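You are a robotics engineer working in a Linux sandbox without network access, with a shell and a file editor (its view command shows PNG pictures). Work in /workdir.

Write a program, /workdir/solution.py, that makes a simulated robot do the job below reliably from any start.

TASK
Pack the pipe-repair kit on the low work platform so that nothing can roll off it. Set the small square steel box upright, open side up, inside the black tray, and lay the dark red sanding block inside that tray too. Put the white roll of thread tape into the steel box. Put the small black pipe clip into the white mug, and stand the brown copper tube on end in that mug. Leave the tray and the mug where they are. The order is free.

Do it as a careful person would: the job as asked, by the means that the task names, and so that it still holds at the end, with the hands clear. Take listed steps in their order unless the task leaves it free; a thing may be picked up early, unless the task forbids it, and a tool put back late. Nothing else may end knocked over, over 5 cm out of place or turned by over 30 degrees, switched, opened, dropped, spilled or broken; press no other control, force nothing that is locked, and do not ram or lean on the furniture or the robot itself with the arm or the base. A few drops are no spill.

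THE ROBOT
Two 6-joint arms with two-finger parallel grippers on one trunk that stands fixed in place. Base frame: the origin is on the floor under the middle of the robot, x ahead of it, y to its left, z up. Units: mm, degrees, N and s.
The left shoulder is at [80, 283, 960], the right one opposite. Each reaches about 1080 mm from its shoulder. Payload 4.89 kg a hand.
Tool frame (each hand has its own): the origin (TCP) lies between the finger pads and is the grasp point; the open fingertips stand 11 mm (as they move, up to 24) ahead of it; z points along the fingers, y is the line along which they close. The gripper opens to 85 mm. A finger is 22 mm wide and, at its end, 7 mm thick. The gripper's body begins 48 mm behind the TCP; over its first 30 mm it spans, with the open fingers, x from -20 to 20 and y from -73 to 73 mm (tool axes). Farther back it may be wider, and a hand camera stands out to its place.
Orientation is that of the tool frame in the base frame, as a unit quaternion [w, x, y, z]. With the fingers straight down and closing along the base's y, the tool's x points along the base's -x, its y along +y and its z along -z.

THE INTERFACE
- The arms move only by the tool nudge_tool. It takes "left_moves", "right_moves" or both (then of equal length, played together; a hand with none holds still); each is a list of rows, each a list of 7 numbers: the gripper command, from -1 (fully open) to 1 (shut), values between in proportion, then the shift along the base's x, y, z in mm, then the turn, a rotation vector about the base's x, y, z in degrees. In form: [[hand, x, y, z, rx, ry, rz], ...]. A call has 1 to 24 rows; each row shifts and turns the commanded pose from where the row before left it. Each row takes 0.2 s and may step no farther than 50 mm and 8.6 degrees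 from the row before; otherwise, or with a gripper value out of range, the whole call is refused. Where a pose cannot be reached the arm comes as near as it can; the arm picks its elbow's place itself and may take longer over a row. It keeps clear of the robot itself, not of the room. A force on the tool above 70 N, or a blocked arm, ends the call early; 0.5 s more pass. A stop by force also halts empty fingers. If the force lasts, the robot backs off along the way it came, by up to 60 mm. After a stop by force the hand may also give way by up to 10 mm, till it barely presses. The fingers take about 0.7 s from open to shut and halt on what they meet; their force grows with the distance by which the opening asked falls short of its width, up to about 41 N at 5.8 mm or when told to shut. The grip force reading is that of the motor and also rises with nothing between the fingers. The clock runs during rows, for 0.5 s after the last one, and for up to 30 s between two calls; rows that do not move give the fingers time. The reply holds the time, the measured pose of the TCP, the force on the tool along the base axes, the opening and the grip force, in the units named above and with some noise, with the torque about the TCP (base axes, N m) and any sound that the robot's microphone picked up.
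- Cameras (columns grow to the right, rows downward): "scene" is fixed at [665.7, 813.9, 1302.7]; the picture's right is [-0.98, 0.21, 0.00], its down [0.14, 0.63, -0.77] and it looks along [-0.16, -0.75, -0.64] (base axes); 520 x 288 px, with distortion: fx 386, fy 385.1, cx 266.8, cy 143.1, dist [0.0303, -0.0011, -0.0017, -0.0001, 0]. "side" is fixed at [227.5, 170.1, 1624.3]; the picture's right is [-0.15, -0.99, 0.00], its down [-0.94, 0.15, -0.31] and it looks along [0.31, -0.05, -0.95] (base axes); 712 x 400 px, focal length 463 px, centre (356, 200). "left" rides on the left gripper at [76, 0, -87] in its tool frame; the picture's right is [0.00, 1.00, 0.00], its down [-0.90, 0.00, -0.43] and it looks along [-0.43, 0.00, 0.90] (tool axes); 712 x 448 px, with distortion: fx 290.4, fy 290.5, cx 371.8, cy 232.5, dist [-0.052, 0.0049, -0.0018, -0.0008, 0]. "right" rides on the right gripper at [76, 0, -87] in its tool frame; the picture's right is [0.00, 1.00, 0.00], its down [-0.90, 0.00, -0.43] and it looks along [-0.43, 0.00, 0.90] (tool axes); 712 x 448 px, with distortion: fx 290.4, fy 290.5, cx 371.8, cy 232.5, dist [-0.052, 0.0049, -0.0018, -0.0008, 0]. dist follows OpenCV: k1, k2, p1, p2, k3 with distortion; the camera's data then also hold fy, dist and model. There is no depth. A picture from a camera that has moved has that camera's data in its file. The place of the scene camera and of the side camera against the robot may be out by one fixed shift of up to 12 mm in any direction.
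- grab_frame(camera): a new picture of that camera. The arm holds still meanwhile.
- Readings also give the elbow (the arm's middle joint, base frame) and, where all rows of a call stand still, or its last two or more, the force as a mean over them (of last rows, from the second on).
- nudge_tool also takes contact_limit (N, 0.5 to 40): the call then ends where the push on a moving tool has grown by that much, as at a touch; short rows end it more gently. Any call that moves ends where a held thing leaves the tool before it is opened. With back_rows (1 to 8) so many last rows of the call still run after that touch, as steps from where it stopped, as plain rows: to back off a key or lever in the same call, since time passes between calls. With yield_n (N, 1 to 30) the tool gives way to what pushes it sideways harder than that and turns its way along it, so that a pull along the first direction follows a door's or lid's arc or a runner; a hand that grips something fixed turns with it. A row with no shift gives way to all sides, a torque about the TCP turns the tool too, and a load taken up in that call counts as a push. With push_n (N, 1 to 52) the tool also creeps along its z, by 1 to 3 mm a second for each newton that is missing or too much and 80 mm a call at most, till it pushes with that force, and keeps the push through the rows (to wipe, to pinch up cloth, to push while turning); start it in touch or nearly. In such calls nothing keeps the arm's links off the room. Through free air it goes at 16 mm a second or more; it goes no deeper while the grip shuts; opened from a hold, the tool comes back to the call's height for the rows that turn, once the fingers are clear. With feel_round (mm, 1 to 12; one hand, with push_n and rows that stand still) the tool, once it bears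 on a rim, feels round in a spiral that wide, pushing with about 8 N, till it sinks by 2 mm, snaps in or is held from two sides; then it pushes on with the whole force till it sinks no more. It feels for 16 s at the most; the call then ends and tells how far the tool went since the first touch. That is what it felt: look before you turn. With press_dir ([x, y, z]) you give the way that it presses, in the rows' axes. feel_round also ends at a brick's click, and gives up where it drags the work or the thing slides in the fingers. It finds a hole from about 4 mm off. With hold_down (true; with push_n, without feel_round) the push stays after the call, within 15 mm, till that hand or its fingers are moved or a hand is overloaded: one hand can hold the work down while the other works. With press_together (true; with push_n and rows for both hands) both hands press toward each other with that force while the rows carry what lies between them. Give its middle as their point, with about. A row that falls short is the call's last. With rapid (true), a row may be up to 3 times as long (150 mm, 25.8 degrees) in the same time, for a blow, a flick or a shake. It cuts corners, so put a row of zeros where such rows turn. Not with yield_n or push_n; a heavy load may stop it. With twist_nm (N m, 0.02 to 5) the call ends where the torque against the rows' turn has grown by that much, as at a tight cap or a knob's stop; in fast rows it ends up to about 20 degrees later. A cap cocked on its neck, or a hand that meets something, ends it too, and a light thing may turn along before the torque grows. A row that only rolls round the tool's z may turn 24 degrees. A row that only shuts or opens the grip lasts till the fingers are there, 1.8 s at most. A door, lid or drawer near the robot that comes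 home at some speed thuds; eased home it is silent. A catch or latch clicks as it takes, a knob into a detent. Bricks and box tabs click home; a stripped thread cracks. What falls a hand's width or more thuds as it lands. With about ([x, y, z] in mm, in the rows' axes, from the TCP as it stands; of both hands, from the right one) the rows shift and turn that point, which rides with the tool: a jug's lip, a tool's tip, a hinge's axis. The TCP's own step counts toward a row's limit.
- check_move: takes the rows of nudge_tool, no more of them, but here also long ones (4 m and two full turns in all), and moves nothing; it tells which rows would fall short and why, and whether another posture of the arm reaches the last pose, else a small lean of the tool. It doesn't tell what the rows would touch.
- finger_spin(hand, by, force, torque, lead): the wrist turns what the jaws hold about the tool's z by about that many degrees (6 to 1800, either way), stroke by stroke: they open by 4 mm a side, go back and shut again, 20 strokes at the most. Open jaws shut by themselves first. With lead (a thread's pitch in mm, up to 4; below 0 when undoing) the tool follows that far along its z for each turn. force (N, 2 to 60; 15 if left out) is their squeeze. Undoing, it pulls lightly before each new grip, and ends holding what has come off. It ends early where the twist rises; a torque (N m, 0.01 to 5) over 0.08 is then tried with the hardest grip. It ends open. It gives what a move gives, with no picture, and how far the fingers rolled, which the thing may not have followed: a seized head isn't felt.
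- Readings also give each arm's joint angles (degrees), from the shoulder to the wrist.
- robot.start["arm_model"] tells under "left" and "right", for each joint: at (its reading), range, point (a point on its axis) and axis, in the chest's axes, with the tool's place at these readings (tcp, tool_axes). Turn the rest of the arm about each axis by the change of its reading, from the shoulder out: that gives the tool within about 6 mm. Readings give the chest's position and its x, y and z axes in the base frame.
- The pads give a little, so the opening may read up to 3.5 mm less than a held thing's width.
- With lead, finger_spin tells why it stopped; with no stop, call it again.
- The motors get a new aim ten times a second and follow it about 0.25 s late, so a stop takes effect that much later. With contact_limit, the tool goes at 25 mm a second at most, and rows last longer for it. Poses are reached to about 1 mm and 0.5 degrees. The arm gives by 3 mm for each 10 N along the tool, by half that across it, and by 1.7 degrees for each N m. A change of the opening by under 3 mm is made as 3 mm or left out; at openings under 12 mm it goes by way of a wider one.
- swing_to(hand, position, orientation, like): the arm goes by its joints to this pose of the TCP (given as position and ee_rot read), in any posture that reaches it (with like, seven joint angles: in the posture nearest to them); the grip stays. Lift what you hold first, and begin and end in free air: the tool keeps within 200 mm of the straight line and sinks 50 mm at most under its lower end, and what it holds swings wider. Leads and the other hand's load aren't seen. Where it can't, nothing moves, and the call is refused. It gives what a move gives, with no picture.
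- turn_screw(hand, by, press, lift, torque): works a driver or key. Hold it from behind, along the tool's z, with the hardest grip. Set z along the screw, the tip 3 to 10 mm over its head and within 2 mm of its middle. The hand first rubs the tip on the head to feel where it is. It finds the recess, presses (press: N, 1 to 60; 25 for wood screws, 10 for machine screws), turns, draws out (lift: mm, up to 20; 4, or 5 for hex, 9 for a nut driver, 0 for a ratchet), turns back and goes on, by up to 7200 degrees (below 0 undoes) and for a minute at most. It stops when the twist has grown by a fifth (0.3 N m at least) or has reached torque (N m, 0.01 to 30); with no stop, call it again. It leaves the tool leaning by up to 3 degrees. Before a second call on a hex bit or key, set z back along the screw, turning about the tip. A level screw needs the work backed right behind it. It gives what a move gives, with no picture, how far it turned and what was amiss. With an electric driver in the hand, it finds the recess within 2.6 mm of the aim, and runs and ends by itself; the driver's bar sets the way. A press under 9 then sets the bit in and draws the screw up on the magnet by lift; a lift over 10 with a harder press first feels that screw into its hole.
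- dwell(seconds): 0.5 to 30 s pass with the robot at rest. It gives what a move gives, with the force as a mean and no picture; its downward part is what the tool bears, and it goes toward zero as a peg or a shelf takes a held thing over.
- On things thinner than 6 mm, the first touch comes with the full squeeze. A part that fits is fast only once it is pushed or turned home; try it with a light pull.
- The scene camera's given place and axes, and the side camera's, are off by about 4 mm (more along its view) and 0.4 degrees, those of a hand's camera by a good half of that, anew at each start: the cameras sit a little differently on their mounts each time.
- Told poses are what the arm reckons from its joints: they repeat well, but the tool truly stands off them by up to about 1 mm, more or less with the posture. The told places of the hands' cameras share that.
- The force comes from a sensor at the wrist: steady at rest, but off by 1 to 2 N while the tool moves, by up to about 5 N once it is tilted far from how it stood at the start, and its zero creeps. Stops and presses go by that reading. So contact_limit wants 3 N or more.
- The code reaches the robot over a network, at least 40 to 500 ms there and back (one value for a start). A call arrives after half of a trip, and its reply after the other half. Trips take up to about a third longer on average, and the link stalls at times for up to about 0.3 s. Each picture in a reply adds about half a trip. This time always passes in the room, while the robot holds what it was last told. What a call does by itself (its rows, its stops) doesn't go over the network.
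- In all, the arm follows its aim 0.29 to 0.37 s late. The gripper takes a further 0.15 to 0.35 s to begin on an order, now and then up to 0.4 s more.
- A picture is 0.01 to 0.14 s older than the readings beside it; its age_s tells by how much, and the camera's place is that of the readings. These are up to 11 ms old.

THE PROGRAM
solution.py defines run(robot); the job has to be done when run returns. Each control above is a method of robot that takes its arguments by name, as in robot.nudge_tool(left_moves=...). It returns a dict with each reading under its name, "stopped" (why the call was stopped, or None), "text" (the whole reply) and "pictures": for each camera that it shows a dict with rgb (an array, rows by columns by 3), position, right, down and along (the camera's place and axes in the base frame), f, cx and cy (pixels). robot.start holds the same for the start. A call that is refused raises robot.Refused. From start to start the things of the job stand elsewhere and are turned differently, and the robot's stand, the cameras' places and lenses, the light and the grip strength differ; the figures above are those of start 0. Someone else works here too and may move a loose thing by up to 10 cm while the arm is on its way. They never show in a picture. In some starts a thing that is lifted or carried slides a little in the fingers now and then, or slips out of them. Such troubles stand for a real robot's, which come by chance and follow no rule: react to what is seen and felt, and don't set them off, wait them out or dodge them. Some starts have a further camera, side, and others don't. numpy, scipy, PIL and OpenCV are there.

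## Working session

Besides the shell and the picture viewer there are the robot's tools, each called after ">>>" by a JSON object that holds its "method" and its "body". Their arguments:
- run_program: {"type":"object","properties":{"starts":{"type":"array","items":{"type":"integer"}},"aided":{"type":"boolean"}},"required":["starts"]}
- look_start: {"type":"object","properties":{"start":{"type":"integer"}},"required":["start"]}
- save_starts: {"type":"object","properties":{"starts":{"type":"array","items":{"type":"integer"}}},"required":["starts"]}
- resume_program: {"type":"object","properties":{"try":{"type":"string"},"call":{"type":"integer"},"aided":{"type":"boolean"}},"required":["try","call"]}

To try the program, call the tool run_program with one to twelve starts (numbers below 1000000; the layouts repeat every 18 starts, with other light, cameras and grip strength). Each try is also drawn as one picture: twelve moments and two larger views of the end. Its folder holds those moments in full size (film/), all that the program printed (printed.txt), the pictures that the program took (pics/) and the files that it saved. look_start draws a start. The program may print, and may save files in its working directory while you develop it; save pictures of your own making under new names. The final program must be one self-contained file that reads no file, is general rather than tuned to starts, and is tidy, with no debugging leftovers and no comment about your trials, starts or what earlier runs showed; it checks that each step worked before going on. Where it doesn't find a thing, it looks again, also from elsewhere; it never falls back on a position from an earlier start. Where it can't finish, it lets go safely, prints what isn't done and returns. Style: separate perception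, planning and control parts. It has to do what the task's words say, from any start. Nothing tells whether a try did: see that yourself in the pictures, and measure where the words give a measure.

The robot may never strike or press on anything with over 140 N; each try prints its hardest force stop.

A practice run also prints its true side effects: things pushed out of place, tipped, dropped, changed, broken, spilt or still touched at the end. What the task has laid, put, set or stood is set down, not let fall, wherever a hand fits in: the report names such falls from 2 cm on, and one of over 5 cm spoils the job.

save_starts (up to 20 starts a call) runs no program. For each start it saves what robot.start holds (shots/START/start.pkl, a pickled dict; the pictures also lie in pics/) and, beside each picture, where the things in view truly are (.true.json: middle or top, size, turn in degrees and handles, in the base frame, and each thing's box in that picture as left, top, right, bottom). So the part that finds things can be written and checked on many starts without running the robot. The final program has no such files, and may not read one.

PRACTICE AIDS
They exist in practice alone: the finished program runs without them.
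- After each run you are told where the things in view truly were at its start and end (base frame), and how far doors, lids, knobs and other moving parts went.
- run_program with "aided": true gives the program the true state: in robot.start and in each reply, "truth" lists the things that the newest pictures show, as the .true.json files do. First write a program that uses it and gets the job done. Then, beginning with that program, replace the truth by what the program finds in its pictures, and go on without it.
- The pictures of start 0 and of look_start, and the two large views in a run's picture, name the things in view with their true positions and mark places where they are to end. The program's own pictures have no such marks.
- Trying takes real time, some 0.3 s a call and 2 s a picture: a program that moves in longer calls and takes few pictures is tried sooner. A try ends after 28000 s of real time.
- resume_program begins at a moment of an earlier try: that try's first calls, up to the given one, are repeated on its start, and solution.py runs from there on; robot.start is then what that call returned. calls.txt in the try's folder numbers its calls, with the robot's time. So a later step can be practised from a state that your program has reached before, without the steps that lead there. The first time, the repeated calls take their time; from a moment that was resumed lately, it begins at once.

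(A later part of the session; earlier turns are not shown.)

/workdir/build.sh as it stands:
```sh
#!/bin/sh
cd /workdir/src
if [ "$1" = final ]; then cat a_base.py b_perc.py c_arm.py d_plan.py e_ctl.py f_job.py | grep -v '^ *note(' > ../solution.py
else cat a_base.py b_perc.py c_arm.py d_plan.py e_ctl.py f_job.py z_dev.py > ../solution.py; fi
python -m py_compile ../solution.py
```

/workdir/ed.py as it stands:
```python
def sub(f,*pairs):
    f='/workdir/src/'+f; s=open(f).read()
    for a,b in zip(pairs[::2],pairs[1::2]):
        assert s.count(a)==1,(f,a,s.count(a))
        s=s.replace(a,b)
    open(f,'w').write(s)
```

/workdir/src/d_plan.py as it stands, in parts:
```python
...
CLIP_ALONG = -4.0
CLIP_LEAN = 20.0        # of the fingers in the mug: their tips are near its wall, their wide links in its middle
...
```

```bash
cd /workdir && cat src/c_arm.py src/d_plan.py
```

```text
# ======================================================================================
# Planning: what the arms can reach and what is in their way
# ======================================================================================

ArmState = namedtuple("ArmState", "spare roll links")


class Arm:
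    """Closed-form kinematics of one arm in its elbow-up posture."""

    ROLL_LIMIT = 168.0
    SIDE_TILT_LIMIT = 62.0     # keeps the wrist away from its singular posture
    TRUNK_FRONT = 240.0        # the wrist stays ahead of this, clear of the trunk
    OTHER_ARM = 250.0          # and this far from the other shoulder

    def __init__(self, model, chest):
        point = np.array(model["point"]) + chest
        tcp, tool_z = np.array(model["tcp"]) + chest, np.array(model["tool_axes"][2])
        across = np.array(model["axis"][1])

        def length(a, b):
            return np.linalg.norm(np.cross(b - a, across))

        self.shoulder, self.other_shoulder = point[0], point[0] * [1, -1, 1]
        self.upper, self.fore = length(point[1], point[3]), length(point[3], point[4])
        self.tool = (tcp - point[5]) @ tool_z
        wrist = tcp - self.tool * tool_z
        self.side = (wrist - self.shoulder) @ across
        self.knuckle = length(point[4], wrist)

    def solve(self, poses):
        """For each pose: the spare reach (negative where a limit is passed), the wrist's roll
        and points on the lower links."""
        y, z = poses[:, :3, 1], poses[:, :3, 2]
        wrist = poses[:, :3, 3] - self.tool * z
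        rel = wrist - self.shoulder
        radius = np.maximum(np.hypot(rel[:, 0], rel[:, 1]), abs(self.side) + 1)
        azimuth = np.arctan2(rel[:, 1], rel[:, 0]) - np.arcsin(self.side / radius)
        across = np.stack([-np.sin(azimuth), np.cos(azimuth), 0 * azimuth], -1)
        knuckle_axis = unit(np.cross(z, across))
        knuckle = wrist - self.knuckle * knuckle_axis
        fore_end = knuckle - self.side * across
        span = fore_end - self.shoulder
        stretch = np.linalg.norm(span, axis=-1)
        zero = np.cross(knuckle_axis, z)
        roll = np.degrees(np.arctan2((np.cross(zero, y) * z).sum(-1), (zero * y).sum(-1)))
        side_tilt = np.degrees(np.arcsin(np.clip((z * across).sum(-1), -1, 1)))
        links = np.stack([wrist, knuckle, (knuckle + fore_end) / 2, fore_end,
                          fore_end - 100 * unit(span)], 1)
        spare = np.min([self.upper + self.fore - 8 - stretch, stretch - 260,
                        links[:, :4, 0].min(1) - self.TRUNK_FRONT,
                        np.linalg.norm(links - self.other_shoulder, axis=-1).min(1) - self.OTHER_ARM,
                        2 * (self.ROLL_LIMIT - np.abs(roll)),
                        2 * (self.SIDE_TILT_LIMIT - np.abs(side_tilt))], axis=0)
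        return ArmState(spare, roll, links)

    def line(self, start, goal, fractions):
        """Poses on the straight way to a goal; the tool rolls the way round that its wrist allows."""
        z0, z1 = start[:3, 2], goal[:3, 2]
        swing = unit(np.cross(z0, z1)) * angle_between(z0, z1)
        rest = inverse(turn(*swing) @ start) @ goal
        twist = heading(rest[:3, 0])
        rolls = self.solve(np.array([start, goal])).roll
        twist += 360 * round((rolls[1] - rolls[0] - twist) / 360)
        t = np.asarray(fractions, float)[:, None]
        poses = motions(t * np.r_[0, 0, 0, swing]) @ start @ motions(t * np.r_[0, 0, 0, 0, 0, twist])
        poses[:, :3, 3] = start[:3, 3] + t * (goal[:3, 3] - start[:3, 3])
        return poses

    def extent(self, start, goal):
        """The length of that way and the angle turned on it."""
        poses = self.line(start, goal, np.linspace(0, 1, 5))
        angle = sum(np.linalg.norm(rotation_between(a, b)) for a, b in zip(poses, poses[1:]))
        return distance(start, goal), angle

    def sweep(self, waypoints):
        """Closely spaced poses along a path."""
        parts = []
        for start, goal in zip(waypoints, waypoints[1:]):
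            length, angle = self.extent(start, goal)
            parts.append(self.line(start, goal, np.linspace(0, 1, 2 + int(max(length / 15, angle / 6)))))
        return np.concatenate(parts)


def hand_spheres(gap):
    """The gripper with its camera as spheres (x, y, z, radius) in the tool frame."""
    tip, inner = tip_reach(gap), gap / 2
    outer = inner + PAD_THICKNESS
    profile = [(inner, tip), ((inner + outer) / 2, tip), (outer, tip), (inner, tip - 10), (outer, tip - 10), (outer + 1, tip - 20),
               (inner + 18, tip - 32), (inner + 27, tip - 43), (inner + 32, tip - 52)]
    spheres = [(x, side * y, z, 0.0) for y, z in profile for side in (-1, 1)
               for x in np.linspace(-0.5, 0.5, 5) * PAD_WIDTH]
    spheres += [(0, y, -66, 22) for y in (-52, -26, 0, 26, 52)]
    spheres += [(0, side * (inner + 14), -42, 18) for side in (-1, 1)]
    spheres += [(0, 0, z, 45) for z in (-110, -150, -190)]
    spheres += [(52, 0, -105, 25), (80, -10, -100, 30), (80, 10, -100, 30)]
    return np.array(spheres, float)


def load_spheres(load):
    """The thing in the hand as spheres in the tool frame."""
    half = SIZE[load.name] / 2
    if load.name == "tube":
        radius = half[1]
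        points = np.linspace(radius - half[0], half[0] - radius, 16)[:, None] * [1.0, 0.0, 0.0]
    else:
        radius = 0.0
        rim = ring(half[0], 16) if load.name == "tape" else frame_points(half[0], half[1], 6)
        points = np.concatenate([rim + z * UP for z in (-half[2], half[2])] + [[-half[2] * UP]])
    return np.c_[apply(load.in_tool, points), np.full(len(points), radius)]


def frame_points(half_x, half_y, per_side):
    t = np.linspace(-1, 1, per_side)
    return np.array([p for s in t for e in (-1, 1) for p in ((s * half_x, e * half_y, 0), (e * half_x, s * half_y, 0))])


def clearance(arm, poses, gap, things, load=None):
    """For each tool pose, the least distance from hand, wrist and load to the given things."""
    spheres = hand_spheres(gap)
    if load:
        spheres = np.concatenate([spheres, load_spheres(load)])
    links = arm.solve(poses).links
    centres = np.concatenate([apply(poses, spheres[:, :3]), links], 1)
    radii = np.r_[spheres[:, 3], np.full(links.shape[1], 60.0)]
    least = np.full(len(poses), 999.0)
    for name, pose in things.items():
        least = np.minimum(least, (surface_distance(name, pose, centres) - radii).min(1))
    return least


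def lowest_point(arm, poses, gap, load=None):
    """For each tool pose, the height of the lowest point of hand, wrist and load."""
    spheres = hand_spheres(gap)
    if load:
        spheres = np.concatenate([spheres, load_spheres(load)])
    hand = (apply(poses, spheres[:, :3])[..., 2] - spheres[:, 3]).min(1)
    return np.minimum(hand, arm.solve(poses).links[..., 2].min(1) - 60.0)


def at_height(pose, z):
    return shift(z=max(z - pose[2, 3], 0.0)) @ pose


def plan_route(arm, start, goal, gap, things, ground, load=None):
    """The lowest path up, across and down that stays in reach and clear of the things."""
    margin = 12.0
    low = max(start[2, 3], goal[2, 3])
    for rise, pull in itertools.product(range(-1, 18), (0.0, 50.0, 120.0)):
        a, b = (start, goal) if rise < 0 else (at_height(start, low + 20 * rise), at_height(goal, low + 20 * rise))
        across = [a, b]
        if pull:
            middle = arm.line(a, b, [0.5])[0]
            across.insert(1, shift(*pull * unit((arm.shoulder - middle[:3, 3]) * [1, 1, 0])) @ middle)
        path = [start] + across + [goal]
        if arm.solve(arm.sweep(path)).spare.min() < min(arm.solve(start[None]).spare[0] - 2, -2):
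            continue
        poses = arm.sweep(across)
        if (clearance(arm, poses, gap, things, load).min() > margin
                and lowest_point(arm, poses, gap, load).min() > ground + margin):
            return path[1:]
    return None


# ======================================================================================
# Planning: where to look from, how to take a thing and where to set it down
# ======================================================================================

Grasp = namedtuple("Grasp", "in_thing width opening cost")      # in_thing: the tool's pose in the thing's frame
Placement = namedtuple("Placement", "tool hover away cost")     # away: the hand's shift after letting go
Plan = namedtuple("Plan", "hand name destination grasp placement cost")

LIFT = 50.0             # how far above a grasp the hand comes in and leaves
LEAST_ROOM = 2.0        # between the hand and anything that it is not to touch
LEAST_SPARE = 3.0
CLIP_ALONG = -4.0
CLIP_LEAN = 20.0        # of the fingers in the mug: their tips are near its wall, their wide links in its middle
CLIP_ASIDE = 12.0       # from the mug's axis
RELEASE = {"box": 8.0, "block": 6.0, "tape": 8.0, "clip": 7.0, "tube": 24.0}    # how far the jaws open to let go
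VIEWING = {"tray": (290.0, 110.0), "tube": (260.0, 110.0), "mug": (160.0, 44.0), "clip": (160.0, 70.0)}


def shortfall(value, wanted):
    return np.maximum(wanted - value, 0.0)


def plan_views(arm, name, target, like, things, ground, load=None):
    """Two tool poses, side by side, that show a target point from above, turned as little as may be from like."""
    height, baseline = VIEWING.get(name, (190.0, 80.0))
    middles, costs = [], []
    for yaw, lean, ahead, extra in itertools.product(range(0, 360, 15), (0, -15, -30, 15), (0.2, 0.4), (0, 45, 100)):
        depth = height + extra
        middle = level(target, yaw) @ turn(y=lean) @ FINGERS_DOWN @ shift(ahead * depth - CAMERA[0], 0, -CAMERA[2] - depth)
        middles.append(middle)
        costs.append(0.3 * abs(lean) + 30 * ahead + 0.2 * extra + 0.08 * np.linalg.norm(rotation_between(middle, like)))
    pairs = np.array(middles)[:, None] @ np.array([shift(y=-baseline / 2), shift(y=baseline / 2)])
    poses = pairs.reshape(-1, 4, 4)
    good = ((arm.solve(poses).spare > LEAST_SPARE) & (lowest_point(arm, poses, FULL_GAP, load) > ground + 15)
            & (clearance(arm, poses, FULL_GAP, things, load) > 20)).reshape(-1, 2).all(1)
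    if not good.any():
        return None
    return sorted(pairs[good][np.argmin(np.array(costs)[good])], key=lambda pose: distance(pose, like))


def grasp_shapes(name):
    """Ways to hold a thing: the tool's pose in its frame, the width between the pads, and a cost."""
    half = SIZE[name] / 2

    def tool(yaw, along, above_bottom, lean, width, flip=0):
        height = above_bottom - half[2] + PAD_WIDTH / 2 * abs(np.sin(np.radians(lean)))
        return (turn(z=yaw) @ shift(along, 0, height) @ turn(y=lean) @ FINGERS_DOWN
                @ turn(z=flip) @ shift(z=-tip_reach(width)))

    if name == "tube":      # the fingers slant towards the end that is to be the foot
        for yaw, along, slant, flip in itertools.product((0, 180), (10, 30, 50), (0, 12, 25, 35, 45), (0, 180)):
            camera_at_foot = bool(flip)
            if camera_at_foot or slant <= 25:     # else the camera would look along the tube
                cost = 0.2 * along + (0.4 * (45 - slant) if camera_at_foot else 30.0)
                yield tool(yaw, -along, 4.0, -slant, SIZE[name][1], flip), SIZE[name][1], cost
        return
    yaws = {"block": (0, 180), "tape": range(0, 360, 15)}.get(name, (0, 90, 180, 270))
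    alongs = {"block": (0, -14, 14, -28, 28), "box": (0, -14, 14)}.get(name, (0,))
    for yaw, along, lean in itertools.product(yaws, alongs, (0, -10, 10, -20, 20, -30, 30)):
        width = SIZE[name][0 if yaw % 180 else 1]
        slant = PAD_WIDTH / 2 * abs(np.sin(np.radians(lean)))
        above_bottom = {"tape": max(7.5 - slant, 3.0), "clip": 3.5}.get(name, 6.0)
        cost = 0.3 * abs(along) + 0.35 * abs(lean)
        if name == "clip":      # it is to hang level from leaning fingers, with its shorter side to the mug's wall
            cost = 0.6 * abs(abs(lean) - CLIP_LEAN) + 3.0 * (SIZE[name][0] - width)
            along = -CLIP_ALONG * lean / CLIP_LEAN
        yield tool(yaw, along, above_bottom, lean, width), width, cost


def plan_grasps(arm, name, scene):
    """The grasps of a thing that are in reach and clear of the others, best first."""
    pose, others = scene.things[name], scene.others(name)
    ground = pose[2, 3] - half_height(name, pose)
    shapes = list(grasp_shapes(name))
    grasps = []
    for width, margin in itertools.product({shape[1] for shape in shapes}, (7.0, 3.5)):
        in_thing, _, costs = map(np.array, zip(*(shape for shape in shapes if shape[1] == width)))
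        opening = min(width + 2 * margin, FULL_GAP)
        tools = pose @ in_thing
        state = arm.solve(tools)
        spare = np.minimum(state.spare, arm.solve(shift(z=LIFT) @ tools).spare)
        room = np.minimum(clearance(arm, tools, opening, others), clearance(arm, tools, width, others))
        good = ((spare > LEAST_SPARE) & (room > LEAST_ROOM) & (lowest_point(arm, tools, width) > ground + LEAST_ROOM)
                & (clearance(arm, tools, opening, {name: pose}) > LEAST_ROOM))
        costs = costs + (7.0 - margin) * 1.5 + 1.5 * shortfall(room, 10) + 0.2 * shortfall(spare, 25) + 0.02 * np.abs(state.roll)
        for failed in scene.failed_grasps:
            alike = (np.linalg.norm((tools - failed)[:, :3, 3], axis=1) < 20) & (np.abs(tools[:, :3, 1] @ failed[:3, 1]) > 0.9)
            costs += 8.0 * alike
        grasps += [Grasp(held, width, opening, cost) for held, cost in zip(in_thing[good], costs[good])]
    return sorted(grasps, key=lambda grasp: grasp.cost)


def load_of(name, grasp):
    """The thing as it will sit in the hand. A tube's x axis is made to point to its foot, away from the fingers."""
    in_tool = inverse(grasp.in_thing)
    if name == "tube" and in_tool[:3, 3] @ in_tool[:3, 0] < 0:
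        in_tool = in_tool @ turn(z=180)
    return Load(name, in_tool)


def free_poses(name, poses, things, room):
    """Which of these poses of a thing keep that much room to all other things."""
    spheres = load_spheres(Load(name, np.eye(4)))
    least = np.full(len(poses), 999.0)
    for other, pose in things.items():
        if other != name:
            least = np.minimum(least, (surface_distance(other, pose, apply(poses, spheres[:, :3])) - spheres[:, 3]).min(1))
    return least > room


def tray_places(load, things):
    """The box goes to one end of the tray, by choice that near the tape; the block lies across the other end."""
    name, tray = load.name, things["tray"]
    z = FLOOR["tray"] + (SIZE[name][2] - SIZE["tray"][2]) / 2
    alongs, yaws = ((50,), (0, 90, 180, 270)) if name == "box" else ((34, 39, 44, 50), (90, 270))
    options = list(itertools.product((-1, 1), alongs, (0, -10, 10), yaws))
    poses = np.array([tray @ level((end * along, across, z), yaw) for end, along, across, yaw in options])
    nearness = np.linalg.norm(poses[:, :3, 3] - things.get("tape", tray)[:3, 3], axis=1)
    nearness = (nearness - nearness.mean()) * (0.06 if name == "box" else -0.06)
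    costs = nearness - nearness.min() + [0.1 * abs(across) for _, _, across, _ in options]
    free = free_poses(name, poses, things, 5.0)
    return poses[free] @ inverse(load.in_tool), costs[free]


def box_places(load, things, gap):
    """The tape goes down the middle of the box, between its lugs, till the fingertips are just above the rim."""
    box = things["box"]
    z = floor_of("box", box) + SIZE["tape"][2] / 2
    tools = np.array([level((*box[:2, 3], z), yaw) for yaw in range(0, 360, 15)]) @ inverse(load.in_tool)
    tips = apply(tools[0], hand_spheres(gap)[:, :3])[:, 2].min()
    return shift(z=shortfall(tips, top_of("box", box) + 1.5)) @ tools, np.zeros(len(tools))


def clip_places(load, things):
    """The clip goes as deep into the mug as the fingers do, and to one side, to leave the tube room to stand."""
    rim = np.r_[things["mug"][:2, 3], top_of("mug", things["mug"])]
    tools, costs = [], []
    for yaw, lean, depth in itertools.product(range(0, 360, 20), (-CLIP_LEAN, CLIP_LEAN), range(14, 50, 3)):
        tool = level(rim, yaw) @ shift(-np.sign(lean) * CLIP_ASIDE, 0, -depth) @ turn(y=lean) @ FINGERS_DOWN
        tools.append(tool @ shift(*-load.in_tool[:3, 3]))
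        costs.append(1.5 * (50 - depth) + 0.5 * angle_between((tool @ load.in_tool)[:3, 2], UP))
    return np.array(tools), np.array(costs)


def tube_places(load, things):
    """The tube goes down the middle of the mug, upright."""
    middle = (*things["mug"][:2, 3], floor_of("mug", things["mug"]) + SIZE["tube"][0] / 2)
    poses = np.array([level(middle, yaw) @ turn(y=90) for yaw in range(0, 360, 10)])
    return poses @ inverse(load.in_tool), np.zeros(len(poses))


def free_side(things):
    """The direction from the mug's axis in which the clip leaves most of the floor free."""
    sides = ring(1.0, 72)
    spots = things["mug"][:3, 3] + 16.0 * sides
    spots[:, 2] = things["clip"][2, 3]
    return sides[surface_distance("clip", things["clip"], spots).argmax()]


def platform_places(load, things, platform):
    """Free places on the platform, by choice near its middle."""
    name = load.name
    points = platform.grid(30.0, -45.0, SIZE[name][2] / 2).reshape(-1, 3)
    poses = np.array([level(point, yaw) for point in points for yaw in range(0, 360, 30)])
    ends = apply(poses, np.array([[-0.3, 0, 0], [0.3, 0, 0]]) * SIZE[name])
    good = platform.inset(ends.reshape(-1, 3)).reshape(-1, 2).min(1) > 30
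    poses = poses[good & free_poses(name, poses, things, 16.0)]
    costs = 0.05 * np.linalg.norm(poses[:, :3, 3] - platform.pose[:3, 3], axis=1) + 8 * ~free_poses(name, poses, things, 28.0)
    return poses @ inverse(load.in_tool), costs


def plan_placements(arm, load, width, destination, scene, start):
    """The ways to set the held thing down at a destination, best first; start is where the tool comes from."""
    name, things = load.name, scene.others(load.name)
    if destination == "platform":
        tools, costs = platform_places(load, things, scene.platform)
    elif destination == "tray":
        tools, costs = tray_places(load, things)
    elif destination == "box":
        tools, costs = box_places(load, things, width)
        del things["box"]
    else:
        tools, costs = (clip_places if name == "clip" else tube_places)(load, things)
    if not len(tools):
        return []
    entry = away = np.tile(UP * LIFT, (len(tools), 1))
    if destination == "mug" and name == "clip":
        entry = away = -70.0 * tools[:, :3, 2]
    elif destination == "mug":
        entry, away = np.tile(UP * (SIZE["mug"][2] + 22.0), (len(tools), 1)), -110.0 * tools[:, :3, 2]
    hovers, exits = tools.copy(), tools.copy()
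    hovers[:, :3, 3] += entry
    exits[:, :3, 3] += away
    state = arm.solve(tools)
    spare = np.min([state.spare, arm.solve(hovers).spare, arm.solve(exits).spare], axis=0)
    near = spare > LEAST_SPARE
    if not near.any():
        return []
    tools, hovers, away, costs, spare, roll = (v[near] for v in (tools, hovers, away, costs, spare, state.roll))
    room = np.minimum(clearance(arm, tools, width + RELEASE[name], things), clearance(arm, tools, width, things))
    good = (room > LEAST_ROOM) & (lowest_point(arm, tools, width) > scene.platform.z + LEAST_ROOM)
    travel = np.linalg.norm(hovers[:, :3, 3] - start[:3, 3], axis=1)
    swing = np.degrees(np.arccos(np.clip(hovers[:, :3, 2] @ start[:3, 2], -1, 1)))
    costs = (costs + (0.0 if name == "clip" else 1.0) * shortfall(room, 10) + 0.2 * shortfall(spare, 25) + 0.01 * travel
             + 0.03 * swing + 0.03 * np.abs(roll - arm.solve(start[None]).roll[0]))
    return sorted(map(Placement, tools[good], hovers[good], away[good], costs[good]), key=lambda placement: placement.cost)


def plan_transfers(hands, name, destination, scene):
    """Ways, each of hand, grasp and placement, to bring a thing to a destination, best first."""
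    def ways(hand):
        for grasp in plan_grasps(hand.arm, name, scene):
            start = scene.things[name] @ grasp.in_thing
            placements = plan_placements(hand.arm, load_of(name, grasp), grasp.width, destination, scene, start)
            if placements:
                yield Plan(hand, name, destination, grasp, placements[0], grasp.cost + placements[0].cost)

    return sorted((plan for hand in hands for plan in itertools.islice(ways(hand), 8)), key=lambda plan: plan.cost)


def is_packed(name, things):
    """Whether a thing is where the task wants it."""
    container = DESTINATION[name]
    if name not in things or container not in things:
        return False
    pose, holder = things[name], things[container]
    local = inverse(holder) @ pose
    if name == "tube":
        foot = tube_foot(local)
        return pose[2, 0] < -0.8 and np.hypot(*foot[:2]) < MUG_BORE[0] and foot[2] < 0
    if name == "clip":
        return np.hypot(*local[:2, 3]) < MUG_BORE[0] and local[2, 3] < SIZE["mug"][2] / 2
    corners = apply(local, np.concatenate(footprint(name)))
    inside = box_distance(corners[:, :2], SIZE[container][:2] / 2).max() < 0
    return inside and top_of(name, pose) < floor_of(container, holder) + SIZE[name][2] + 6.5


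def plan_next(hands, names, scene, setbacks):
    """The next transfer among these things: that with fewest setbacks and most room, and the tall tube last.
    If there is none, one that may make room for the others."""
    ready = [name for name in names if not set(COMES_AFTER.get(name, [])) & set(names)]
    plans = [plan for name in ready for plan in plan_transfers(hands, name, DESTINATION[name], scene)[:1]]
    if plans or not ready:
        return min(plans, key=lambda plan: (plan.name == "tube", setbacks[plan.name], plan.grasp.cost), default=None)
    moves = [(name, "platform") for name in names]
    if {"box", "block"} & set(ready):
        moves += [(name, "tray") for name in ("box", "block") if is_packed(name, scene.things)]

    def urgency(move):
        return setbacks[move[0]], min(distance(scene.things[move[0]], scene.things[name]) for name in ready)

    return next((plan for name, destination in sorted(moves, key=urgency)
                 for plan in plan_transfers(hands, name, destination, scene)), None)
```

```bash
cd /workdir && cat src/e_ctl.py src/f_job.py
```

```text
# ======================================================================================
# Control
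# ======================================================================================

class Touched(Trouble):
    """A guarded move met something."""


class Rig:
    """The robot with its newest readings."""

    def __init__(self, robot):
        self.robot = robot
        self.readings = robot.start
        chest = np.array(robot.start["chest position"])
        self.hands = [Hand(self, side, Arm(robot.start["arm_model"][side], chest)) for side in ("left", "right")]

    def call(self, tool, **arguments):
        try:
            reply = getattr(self.robot, tool)(**arguments)
        except self.robot.Refused as refusal:
            raise Trouble(f"{tool} was refused: {refusal}") from refusal
        if "left_position" in reply:
            self.readings = reply
        return reply


class Hand:
    """One arm with its gripper and camera."""

    MAX_ROWS, MAX_SHIFT, MAX_TURN = 24, 48.0, 8.2

    def __init__(self, rig, side, arm):
        self.rig, self.side, self.arm = rig, side, arm
        self.command = -1.0
        self.load = None
        self.mount = np.zeros(3)    # correction of the camera's told place, in the tool frame
        self.white = None           # the platform's tones as this camera last saw them

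    @property
    def pose(self):
        w, x, y, z = self.rig.readings[f"{self.side}_ee_rot"]
        pose = shift(*self.rig.readings[f"{self.side}_position"])
        pose[:3, :3] = Rotation.from_quat([x, y, z, w]).as_matrix()
        return pose

    @property
    def gap(self):
        return float(self.rig.readings[f"{self.side}_finger_gap"])

    def is_at(self, pose, within, angle):
        return distance(self.pose, pose) < within and np.linalg.norm(rotation_between(self.pose, pose)) < angle

    def look(self):
        picture = self.rig.call("grab_frame", camera=self.side)["pictures"][self.side]
        return View(picture, self.pose, self.gap, self.mount, self.load)

    def set_gap(self, gap):
        self.command = float(np.clip(1 - 2 * gap / FULL_GAP, -1, 1))
        self._nudge([[self.command] + [0.0] * 6] * 3)

    def reaches(self, waypoints):
        """Whether the robot itself finds that the hand can follow a path."""
        poses = [self.pose]
        for goal in waypoints:
            count = 1 + int(self.arm.extent(poses[-1], goal)[1] / 45)
            poses += list(self.arm.line(poses[-1], goal, np.arange(1, count + 1) / count))
        return "fall short" not in self.rig.call("check_move", **{f"{self.side}_moves": self._rows(poses)})["text"]

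    def move(self, waypoints, step=MAX_SHIFT, contact_limit=None):
        """Go along straight lines, gathering and losing speed gently; step is the most for one row."""
        poses = [self.pose]
        for goal in waypoints:
            length, angle = self.arm.extent(poses[-1], goal)
            count = int(np.ceil(max(length / step, angle / self.MAX_TURN, 1e-6)))
            speeds = np.r_[0.5, np.ones(count - 1), 0.5] if step > 12 and count > 1 else np.ones(count)
            if length > 0.15 or angle > 0.1:
                poses += list(self.arm.line(poses[-1], goal, np.cumsum(speeds) / speeds.sum()))
        rows = self._rows(poses)
        options = {"contact_limit": contact_limit} if contact_limit else {}
        for first in range(0, len(rows), self.MAX_ROWS):
            self._nudge(rows[first:first + self.MAX_ROWS], **options)
        if not self.is_at(poses[-1], 6.0, 3.0):
            raise Trouble(f"the {self.side} hand fell short of its aim")

    def feel_to(self, goal, creep=8.0, force=3.5):
        """Go straight to a goal, the last stretch slowly, and stop at a touch; tells how far short that was."""
        length = distance(self.pose, goal)
        try:
            if length > creep + 2:
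                self.move(self.arm.line(self.pose, goal, [1 - creep / length]), step=5.0, contact_limit=force + 1.5)
            self.move([goal], step=1.5, contact_limit=force)
        except Touched:
            return distance(self.pose, goal)
        return 0.0

    def _rows(self, poses):
        return [[self.command, *(b - a)[:3, 3].tolist(), *rotation_between(a, b).tolist()] for a, b in zip(poses, poses[1:])]

    def _nudge(self, rows, **options):
        stopped = self.rig.call("nudge_tool", **{f"{self.side}_moves": rows}, **options)["stopped"] or ""
        if self.load and ("left the tool" in stopped or self.gap < 10):
            name, self.load = self.load.name, None
            raise Trouble(f"the {name} slipped out of the fingers")
        if "as much as was asked" in stopped:
            raise Touched(f"the {self.side} hand met something")
        if stopped:
            raise Trouble(stopped)


# ======================================================================================
# The job
# ======================================================================================

PARK = {"left": (600, 620, 980), "right": (560, -560, 980)}
LOOKOUTS = {"left": [(720, 300, 960), (620, 150, 960), (480, 300, 960)],
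            "right": [(560, -60, 960), (800, -130, 940), (660, -280, 960)]}
OTHER_LOOKOUTS = [(0, 0, 0), (-50, 60, -30), (30, -60, -40)]    # shifts of them all, for looking again
STAND_OFF = {"box": 1.0, "block": 1.0, "tape": 0.0, "clip": 0.0, "tube": -10.0}     # from a place, where its descent ends
EARLY_TOUCH = {"box": 5.0, "block": 5.0, "tape": 2.5, "clip": 12.0, "tube": 42.0}   # a touch before that is an obstacle
MOST_STEPS, MOST_SETBACKS, MOST_SEARCHES = 40, 6, 3


class Packer:
    """Looks, chooses the next thing to move, moves it and checks the outcome, till the kit is packed."""

    def __init__(self, robot):
        self.hands = Rig(robot).hands
        self.scene = Scene()
        self.setbacks = Counter()
        self.searches = 0       # surveys in a row that missed something
        self.stale = True       # whether the scene has to be surveyed before going on
        self.checked = False    # whether nothing was moved since the last survey

    # ---- moving about ----

    @property
    def headroom(self):
        """The height above which no loose thing is met, wherever it may have been put."""
        return self.scene.platform.z + SIZE["tube"][2]

    def obstacles(self, hand):
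        return self.scene.others(hand.load and hand.load.name)

    def route(self, hand, goal):
        if self.scene.platform is None:
            return [goal]
        return plan_route(hand.arm, hand.pose, goal, hand.gap, self.obstacles(hand), self.headroom, hand.load)

    def can_go(self, hand, goal, *onward):
        path = self.route(hand, goal)
        return path is not None and hand.reaches([*path, *onward])

    def go(self, hand, goal):
        path = self.route(hand, goal)
        if path is None:
            raise Trouble(f"there is no way for the {hand.side} hand")
        hand.move(path)

    def park(self, hand):
        goal = shift(*PARK[hand.side]) @ FINGERS_DOWN
        if distance(hand.pose, goal) > 20:
            self.go(hand, goal)

    def travel(self, hand, goal):
        """Go somewhere, with the other hand out of the way."""
        for other in self.hands:
            if other is not hand:
                self.park(other)
        self.go(hand, goal)

    # ---- looking ----

    def look(self, hand):
        view = hand.look()
        hand.white = view.balance(self.scene.platform, hand.white)
        return view

    def look_at(self, hand, name, like):
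        """Two pictures of a thing from near by."""
        pose = self.scene.things[name]
        target = np.r_[pose[:2, 3], top_of(name, pose)]
        poses = plan_views(hand.arm, name, target, like, self.obstacles(hand), self.headroom, hand.load)
        if poses is None:
            raise Trouble(f"the {hand.side} hand cannot look at the {name}")
        views = []
        for pose in sorted(poses, key=lambda pose: distance(pose, hand.pose)):
            self.travel(hand, pose)
            views.append(self.look(hand))
        return views

    def inspect(self, hand, name, like):
        """Find a thing anew from near by, following it if it has been moved."""
        for reach in (125.0, 40.0):
            before = self.scene.things[name]
            views = self.look_at(hand, name, like)
            if not self.scene.find(name, views, self.scene.around(name, reach)):
                self.scene.distrust(name)
                raise Trouble(f"the {name} is not where it seemed to be")
            if distance(before, self.scene.things[name]) < 30:
                break
        return views

    def overlook(self, hand):
        """Pictures of the whole workplace from one hand."""
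        views = []
        for position in np.add(LOOKOUTS[hand.side], OTHER_LOOKOUTS[self.searches % len(OTHER_LOOKOUTS)]):
            self.travel(hand, shift(*position) @ FINGERS_DOWN)
            if hand.command > -1:
                hand.set_gap(FULL_GAP)
            views.append(hand.look())
        if hand.white is None:
            hand.mount = calibrate_mount(views)
            for view in views:
                view.eye += view.tool[:3, :3] @ hand.mount
        return views

    def survey(self):
        """Find everything anew. Only a clip that was seen in the mug is taken to be there still."""
        scene = self.scene
        view_sets = [self.overlook(hand) for hand in self.hands]
        scene.platform = scene.platform or find_platform(view_sets)
        if scene.platform is None:
            self.searches += 1
            raise Trouble("the platform is not in sight")
        for hand, views in zip(self.hands, view_sets):
            for view in views:
                hand.white = view.balance(scene.platform, hand.white)
        views = sum(view_sets, [])
        was_in_mug = [name for name in ("clip", "tube") if is_packed(name, scene.things)]
        clip = inverse(scene.things["mug"]) @ scene.things["clip"] if "clip" in was_in_mug else None
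        scene.things = {}
        for name in SEARCH_ORDER:
            in_mug = name in was_in_mug and "mug" in scene.things
            if in_mug and name == "clip":
                scene.things[name] = scene.things["mug"] @ clip
            elif not (in_mug and scene.find_tube_in_mug(views)):
                scene.find(name, views, scene.platform)
        if "mug" in scene.things and "tube" not in scene.things:
            scene.find_tube_in_mug(views)
        if "mug" in scene.things and "clip" not in scene.things:
            hand = min(self.hands, key=lambda hand: np.linalg.norm(hand.arm.shoulder - scene.things["mug"][:3, 3]))
            scene.find_clip_in_mug(self.inspect(hand, "mug", hand.pose))
        missing = [name for name in SEARCH_ORDER if name not in scene.things]
        self.searches = self.searches + 1 if missing else 0
        self.stale, self.checked = 0 < self.searches < MOST_SEARCHES, True
        if missing:
            print("Not in sight:", ", ".join(missing))

    # ---- taking ----

    def approach(self, hand, name, destination, grasp):
        """Come to stand above a thing, making sure at the last moment that it is still there; gives the grasp."""
        scene = self.scene
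        for _ in range(4):
            self.inspect(hand, name, scene.things[name] @ grasp.in_thing)
            for grasp in (plan.grasp for plan in plan_transfers([hand], name, destination, scene)):
                tool = scene.things[name] @ grasp.in_thing
                if self.can_go(hand, shift(z=LIFT) @ tool, tool):
                    break
            else:
                raise Trouble(f"the {hand.side} hand cannot take the {name} where it is now")
            self.travel(hand, shift(z=LIFT) @ tool)
            if scene.track(name, [self.look(hand)]):
                return grasp
        scene.distrust(name)
        raise Trouble(f"the {name} cannot be made out")

    def pick(self, hand, name, grasp):
        tool = self.scene.things[name] @ grasp.in_thing
        above = shift(z=LIFT) @ tool
        hand.set_gap(grasp.opening)
        hand.move([above])
        if hand.feel_to(tool) < 2.5:
            hand.set_gap(0.0)
        if hand.command < 1 or abs(hand.gap - grasp.width) > 4.5:
            self.scene.failed_grasps.append(tool)
            if hand.gap < 10:
                self.scene.distrust(name)
            elif hand.command == 1:
                hand.set_gap(min(hand.gap + 8, FULL_GAP))
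            hand.move([above], step=10.0)
            raise Trouble(f"the fingers did not get hold of the {name}")
        if name == "box" and is_packed("tape", self.scene.things):
            del self.scene.things["tape"]
            self.stale = True
        hand.load = load_of(name, grasp)
        hand.move([above], step=10.0)
        self.look_at_load(hand)

    def look_at_load(self, hand):
        view = self.look(hand)
        hand.load = measure_load(view) or hand.load
        return view

    # ---- setting down ----

    def aim(self, hand, destination):
        """The best placement of the held thing that the arm can come to and leave."""
        for placement in plan_placements(hand.arm, hand.load, hand.gap, destination, self.scene, hand.pose)[:20]:
            onward = placement.tool, shift(*placement.away) @ placement.tool
            is_near = hand.is_at(placement.hover, LIFT, 10.0)
            if hand.reaches(onward) if is_near else self.can_go(hand, placement.hover, *onward):
                return placement
        raise Trouble(f"the {hand.side} hand cannot bring the {hand.load.name} to the {destination}")

    def line_up(self, hand, destination):
        """Hold the load over its place, aiming anew whenever it has slid or the container has shifted."""
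        placement = self.aim(hand, destination)
        for attempt in range(4):
            self.travel(hand, placement.hover)
            view = self.look_at_load(hand)
            if destination != "platform" and not self.scene.track(destination, [view]) and attempt == 0:
                self.inspect(hand, destination, hand.pose)
            placement = self.aim(hand, destination)
            if hand.is_at(placement.hover, 15.0, 8.0):
                break
        else:
            raise Trouble(f"the {hand.load.name} cannot be held still over the {destination}")
        if destination != "box":
            hand.move([placement.hover], step=10.0)
            return placement
        hand.move([shift(z=15.0) @ placement.tool], step=10.0)
        self.scene.track(destination, [view, self.look_at_load(hand)], 1.0)
        placement = self.aim(hand, destination)
        hand.move([shift(z=13.0) @ placement.tool], step=10.0)
        return placement

    def put(self, hand, destination):
        """Lower the held thing into its place, feeling for obstacles, and let go of it."""
        name = hand.load.name
        for _ in range(3):
            placement = self.line_up(hand, destination)
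            short = hand.feel_to(shift(z=STAND_OFF[name]) @ placement.tool, creep=max(EARLY_TOUCH[name], 8.0))
            note("short", name, short)
            if short < EARLY_TOUCH[name]:
                on_clip = short + STAND_OFF[name] > SIZE["clip"][2] / 3
                if (name, destination) == ("tube", "mug") and on_clip and is_packed("clip", self.scene.things):
                    self.stand_beside_clip(hand)
                return self.let_go(hand, placement.away)
            hand.move([placement.hover], step=10.0)
        raise Trouble(f"the {name} does not go into its place")

    def stand_beside_clip(self, hand):
        """With the tube's foot on the clip, draw that to the mug's wall and stand the tube on the floor opposite."""
        on_clip, side = hand.pose, free_side(self.scene.things)

        def foot_at(aside, height):
            return shift(*(aside * side + height * UP)) @ on_clip

        for _ in range(3):
            hand.move([shift(z=-2.0) @ hand.pose, foot_at(-11.0, -2.0)], step=2.5)
            hand.move([foot_at(-11.0, 7.0), foot_at(11.0, 7.0)], step=5.0)
            hand.feel_to(foot_at(20.0, 7.0))
            hand.feel_to(shift(*(-side - 24.0 * UP)) @ hand.pose, creep=24.0, force=5.0)
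            note("sank", on_clip[2, 3] - hand.pose[2, 3], "aside", (hand.pose - on_clip)[:3, 3] @ side)
            if on_clip[2, 3] - hand.pose[2, 3] > 0.6 * SIZE["clip"][2]:
                return
        hand.move([shift(z=7.0) @ hand.pose, foot_at(-8.0, 7.0)], step=5.0)
        hand.feel_to(foot_at(-8.0, -16.0), creep=24.0)

    def let_go(self, hand, away):
        (name, in_tool), hand.load = hand.load, None
        self.scene.things[name] = hand.pose @ in_tool
        hand.set_gap(min(hand.gap + RELEASE[name], FULL_GAP))
        hand.move([shift(*away) @ hand.pose], step=10.0)
        hand.set_gap(FULL_GAP)

    def confirm(self, hand, name, destination):
        """See that a thing has come to rest where it should."""
        if destination != "mug":
            self.inspect(hand, name, hand.pose)
        elif name == "tube":
            self.scene.find_tube_in_mug([self.look(hand)])
            self.stale = True
        else:
            del self.scene.things[name]
            self.scene.find_clip_in_mug(self.inspect(hand, "mug", hand.pose))
        note("packed", name, is_packed(name, self.scene.things))
        if destination != "platform" and not is_packed(name, self.scene.things):
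            raise Trouble(f"the {name} is not seen in the {destination}")

    # ---- the order of work ----

    def transfer(self, plan):
        hand, name, destination = plan.hand, plan.name, plan.destination
        self.checked = False
        if destination != "platform":
            views = self.inspect(hand, destination, plan.placement.tool)
            if name == "tube" and is_packed("clip", self.scene.things):
                self.scene.find_clip_in_mug(views)
        self.pick(hand, name, self.approach(hand, name, destination, plan.grasp))
        self.put(hand, destination)
        self.confirm(hand, name, destination)

    def unpacked(self):
        return [name for name in DESTINATION if not is_packed(name, self.scene.things)]

    def step(self):
        """Do the next thing that is due; tells whether there was one."""
        for hand in self.hands:
            if hand.load:
                self.put(hand, "platform")
        if self.stale:
            self.survey()
            return True
        names = [name for name in self.unpacked()
                 if {name, DESTINATION[name]} <= set(self.scene.things) and self.setbacks[name] < MOST_SETBACKS]
        plan = plan_next(self.hands, names, self.scene, self.setbacks)
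        if plan is None:
            self.stale = not self.checked
            return self.stale
        note("plan", plan.name, plan.destination, (plan.hand.side, round(plan.cost)))
        self.setbacks[plan.name] += 1
        self.transfer(plan)
        return True

    def finish(self):
        """Set down what is still held, take the hands away and tell how far the job is done."""
        for hand in self.hands:
            try:
                if hand.load:
                    hand.feel_to(shift(z=self.scene.platform.z - hand.pose[2, 3]) @ hand.pose)
                    self.let_go(hand, UP * LIFT)
                self.park(hand)
            except Trouble as trouble:
                print(f"Trouble: {trouble}.")
        for name in self.unpacked():
            print(f"Not done: the {name} is not seen in the {DESTINATION[name]}.")
        if not self.unpacked():
            print("The kit is packed.")

    def work(self):
        for _ in range(MOST_STEPS):
            try:
                if not self.step():
                    break
            except Trouble as trouble:
                print(f"Trouble: {trouble}.")
                self.stale = True
        self.finish()


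def run(robot):
    Packer(robot).work()
```

```bash
cd /workdir && cat src/z_dev.py src/x_lib.py src/x_drop.py; cat ed.py; cat show.py; cat pdev.py
```

```text
# ---- development wrapper ----
import pickle, time, traceback
NAMES={'steel back box':'box','abrasive block':'block','thread tape roll':'tape','20 mm black clip':'clip','tarnished copper pipe':'tube','patterned mug':'mug','paperwork tray':'tray'}
SYM={'tray':180,'block':180,'box':90,'tube':180,'clip':360,'tape':1e-6,'mug':1e-6}
LIMIT=110; TR={}; RAW={}; SHOTS=[]; CLOCK=[0]; PK=[]
np.set_printoptions(precision=1,suppress=True,linewidth=200)
def note(*a): print(f'  [{CLOCK[0]:.0f}s #{len(SHOTS)-1}]',*[round(x,2) if isinstance(x,float) else x for x in a])
def _upd(rep):
    if 'clock' in rep: CLOCK[0]=rep['clock']
    for t in rep.get('truth') or []:
        RAW[t['name']+('' if 'centre' in t else '_top')]=t
        if 'centre' in t and t['name'] in NAMES:
            n=NAMES[t['name']]; c=np.array(t['centre'],float)
            if n=='mug': c[:2]-=17.7*np.array([np.cos(np.radians(t['yaw'])),np.sin(np.radians(t['yaw']))])
            TR[n]=(level(c,t['yaw']),t['tilt'])
_call=Rig.call
def call2(self,tool,**a):
    rep=_call(self,tool,**a); _upd(rep)
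    if rep.get('stopped'): note('STOP',rep['stopped'][:160],[rep.get(s+'_ft_force') for s in('left','right')])
    return rep
Rig.call=call2
_init=View.__init__
def init2(self,picture,tool,gap,mount,load=None):
    _init(self,picture,tool,gap,mount,load); self.id=len(SHOTS)
    if len(SHOTS)>LIMIT: raise SystemError('picture limit')
    pic={k:v for k,v in picture.items() if k!='rgb'}; pic['png']=cv2.imencode('.png',picture['rgb'])[1]
    sc=PK[0].scene; f=__import__('sys')._getframe(2); tag=[]
    while f and f.f_code.co_name!='work': tag.append(f.f_code.co_name); f=f.f_back
    SHOTS.append(dict(pic=pic,tool=tool,gap=gap,load=load and tuple(load),mount=mount,side=__import__('sys')._getframe(1).f_locals['self'].side,tag='<'.join(tag),
        truth={k:v[0] for k,v in TR.items()},tilt={k:v[1] for k,v in TR.items()},raw=dict(RAW),things={k:v.copy() for k,v in sc.things.items()},platform=sc.platform and sc.platform.pose))
View.__init__=init2
_fit=fit
def fit(name,pose,views,spread,axes=np.eye(4),hidden_by=None):
    m=_fit(name,pose,views,spread,axes,hidden_by); s=''
    if name in TR:
        t,tilt=TR[name]; s=f'err {m.pose[:3,3]-t[:3,3]} yaw {wrap(heading(m.pose[:3,0])-heading(t[:3,0]),SYM[name]):.0f} truetilt {tilt}'
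    tl=angle_between(m.pose[:3,2],UP) if name!='tube' else np.degrees(np.arcsin(abs(m.pose[2,0])))
    note('fit',__import__('sys')._getframe(1).f_code.co_name,name,f'{len(views)}v s{m.score:.2f} f{m.fill:.2f} seen{m.seen:.2f} at {m.pose[:3,3]} moved {(m.pose-pose)[:3,3]} tilt {tl:.0f}',s)
    return m
_pinit=Packer.__init__
def pinit(self,robot): _pinit(self,robot); PK.append(self)
Packer.__init__=pinit
_run=run
def run(robot):
    _upd(robot.start)
    try: _run(robot)
    except Exception: print(traceback.format_exc())
    pickle.dump(SHOTS,open('shots.pkl','wb'))

# ---- experiment ----
def truth_scene(pk):
    sc=pk.scene; sc.things={n:TR[n][0].copy() for n in TR}
    for n in sc.things: sc.things[n][2,3]=569+SIZE[n][2]/2
    sc.things['mug']=level((*RAW['site mug_top']['top'][:2],569+52.5),0)
    sc.things['tray']=level((*RAW['tray_top']['top'][:2],569+17.5),RAW['tray_top']['yaw'])
    sc.platform=Patch(level((650,40,569),-60),*PLATFORM)
def blind_pick(pk,plan):
    hand,name=plan.hand,plan.name
    tool=pk.scene.things[name]@plan.grasp.in_thing; above=shift(z=LIFT)@tool
    pk.travel(hand,above); hand.set_gap(plan.grasp.opening); hand.move([tool],step=10.); hand.set_gap(0.)
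    hand.load=load_of(name,plan.grasp)
    try: hand.move([above],step=10.)
    except Trouble:
        hand.load=None; hand.set_gap(85); see(pk,hand); print('SLIP',name,end=' ')
        pk.scene.things[name]=level((*TR[name][0][:2,3],569+SIZE[name][2]/2),heading(TR[name][0][:3,0])); blind_pick(pk,plan_transfers([hand],name,'mug',pk.scene)[0])
def see(pk,hand): pk.hands[0].rig.call('grab_frame',camera=hand.side)

def note(*a):
    if a[0] in('sank','short'): print(*[round(x,1) if isinstance(x,float) else x for x in a],end='; ')
def line_up(self,hand,dest):
    pl=self.aim(hand,dest); self.travel(hand,pl.hover); return pl
Packer.line_up=line_up
def run(robot):
    global CLIP_ALONG
    _upd(robot.start); pk=Packer(robot); truth_scene(pk); sc=pk.scene
    CLIP_ALONG=(-2.5,-5.)[int(robot.start['right_position'][0]*10)%2]; print('along',CLIP_ALONG,end=' ')
    plan=plan_transfers(pk.hands,'clip','mug',sc)[0]; hand=plan.hand; blind_pick(pk,plan)
    pl=pk.aim(hand,'mug'); pk.travel(hand,pl.hover); hand.feel_to(pl.tool); see(pk,hand)
    m=np.array(RAW['site mug_top']['top']); c=TR['clip']; print('gap',hand.gap,'held',c[0][:3,3]-m,'yaw',round(heading(c[0][:3,0])),end=' ')
    pk.let_go(hand,pl.away); see(pk,hand); c=TR['clip']; print('-> landed',c[0][:3,3]-m,'yaw',round(heading(c[0][:3,0])),'r %.1f'%np.hypot(*(c[0][:2,3]-m[:2])))
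    sc.things['clip']=c[0]
    plan=plan_transfers(pk.hands,'tube','mug',sc)[0]; hand=plan.hand; blind_pick(pk,plan)
    e=np.random.default_rng(int(robot.start['right_position'][1]*10)%1000).normal(0,2,3); sc.things['mug']=shift(*e)@sc.things['mug']; sc.things['clip']=shift(*e)@sc.things['clip']
    pk.put(hand,'mug'); robot.dwell(seconds=2); see(pk,hand); m2=np.array(RAW['site mug_top']['top'])
    print('err',e,'-> ',TR['tube'][0][:3,3]-m2,'clip',TR['clip'][0][:3,3]-m2,'mug',m2-m)
def sub(f,*pairs):
    f='/workdir/src/'+f; s=open(f).read()
    for a,b in zip(pairs[::2],pairs[1::2]):
        assert s.count(a)==1,(f,a,s.count(a))
        s=s.replace(a,b)
    open(f,'w').write(s)
from pdev import *
# show.py run idx[:name] ...
S,P,V=jobshots('runs/'+sys.argv[1]); ims=[];lab=[]
for a in sys.argv[2:]:
    i,*n=a.split(':'); s=S[int(i)]; v=V(s); im=(255*(v.rgb/255.)**.8).astype(np.uint8)
    if n and n[0]: im=v.likeness(n[0])
    else:
        if n:
            for k,p in s['things'].items():
                if not(s['load'] and s['load'].name==k): im=draw(v,k,p,im=im)
            if s['load']: im=draw(v,s['load'].name,s['tool']@s['load'].in_tool,(255,0,255),im=im)
    ims.append(im); lab.append(f"{i} {s['side']} {s['tag'][:40]}")
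sheet(ims,3 if len(ims)>4 else 2,640,labels=lab)
from util import *
import time,sys
for f in ('a_base','b_perc','c_arm','d_plan'): exec(open(f'src/{f}.py').read())
np.set_printoptions(precision=2,suppress=True,linewidth=200)
def mk(s,mount=np.zeros(3)):
    v=View(s['pic'],s['tool'],s['gap'],mount,s.get('load')); v.rgb=s['pic']['rgb']; return v
def draw(v,name,pose,col=(0,255,0),im=None):
    im=v.rgb.copy() if im is None else im
    o=outline(name,pose,v.eye)
    for q in v.project(apply(pose,o.points)): cv2.circle(im,(int(round(q[0])),int(round(q[1]))),0,col,-1)
    return im
def crop(v,im,pose,mm):
    q=v.project(pose[:3,3][None])[0]; r=int(mm*v.focal[0]/np.linalg.norm(pose[:3,3]-v.eye))
    return cv2.getRectSubPix(im,(2*r,2*r),(float(q[0]//1)+.5,float(q[1]//1)+.5))
CAL=pickle.load(open('cal.pkl','rb')) if os.path.exists('cal.pkl') else {}
def setup(r):
    S=shots(r); mount,pp,half=CAL[r]; P=Patch(pp,*half*2); white={}
    for s in S:
        s['v']=None
    def V(s):
        if s['v'] is None:
            s['v']=mk(s,mount[s['side']])
            if s['side'] not in white:
                white[s['side']]=mk(next(q for q in S if q['side']==s['side']),mount[s['side']]).balance(P,None)
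            s['v'].balance(P,white[s['side']])
        return s['v']
    return S,P,V
SYM={'tray':180,'block':180,'box':90,'tube':180,'clip':360,'tape':1e-6,'mug':1e-6}
def err(n,p,t): return np.r_[p[:3,3]-t[:3,3],wrap(heading(p[:3,0])-heading(t[:3,0]),SYM[n])]
def jobshots(r):
    S=shots(r); plat=next(s['platform'] for s in S if s['platform'] is not None); mounts={}; white={}
    for s in S:
        if np.any(s['mount']): mounts[s['side']]=s['mount']
    for i,s in enumerate(S):
        s['i']=i; s['load']=s['load'] and Load(*s['load'])
    def V(s):
        if isinstance(s,int): s=S[s]
        if 'v' not in s:
            m=mounts.get(s['side'],np.zeros(3)); P=Patch(plat,*PLATFORM)
            if s['side'] not in white: white[s['side']]=mk(next(q for q in S if q['side']==s['side']),m).balance(P,None)
            s['v']=mk(s,m); s['v'].balance(P,white[s['side']])
        return s['v']
    return S,Patch(plat,*PLATFORM),V
def note(*a): print(*a)
```

```bash
cd /workdir && python - <<'E'
from ed import sub
sub('d_plan.py',"CLIP_ALONG = -4.0\n","CLIP_OFF_MIDDLE = 2.5   # where the leaning pads hold the clip, so that it drops from them without a kick\n",
"along = -CLIP_ALONG * lean / CLIP_LEAN","along = CLIP_OFF_MIDDLE * lean / CLIP_LEAN")
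E
./build.sh && echo ok
```

```text
ok
```

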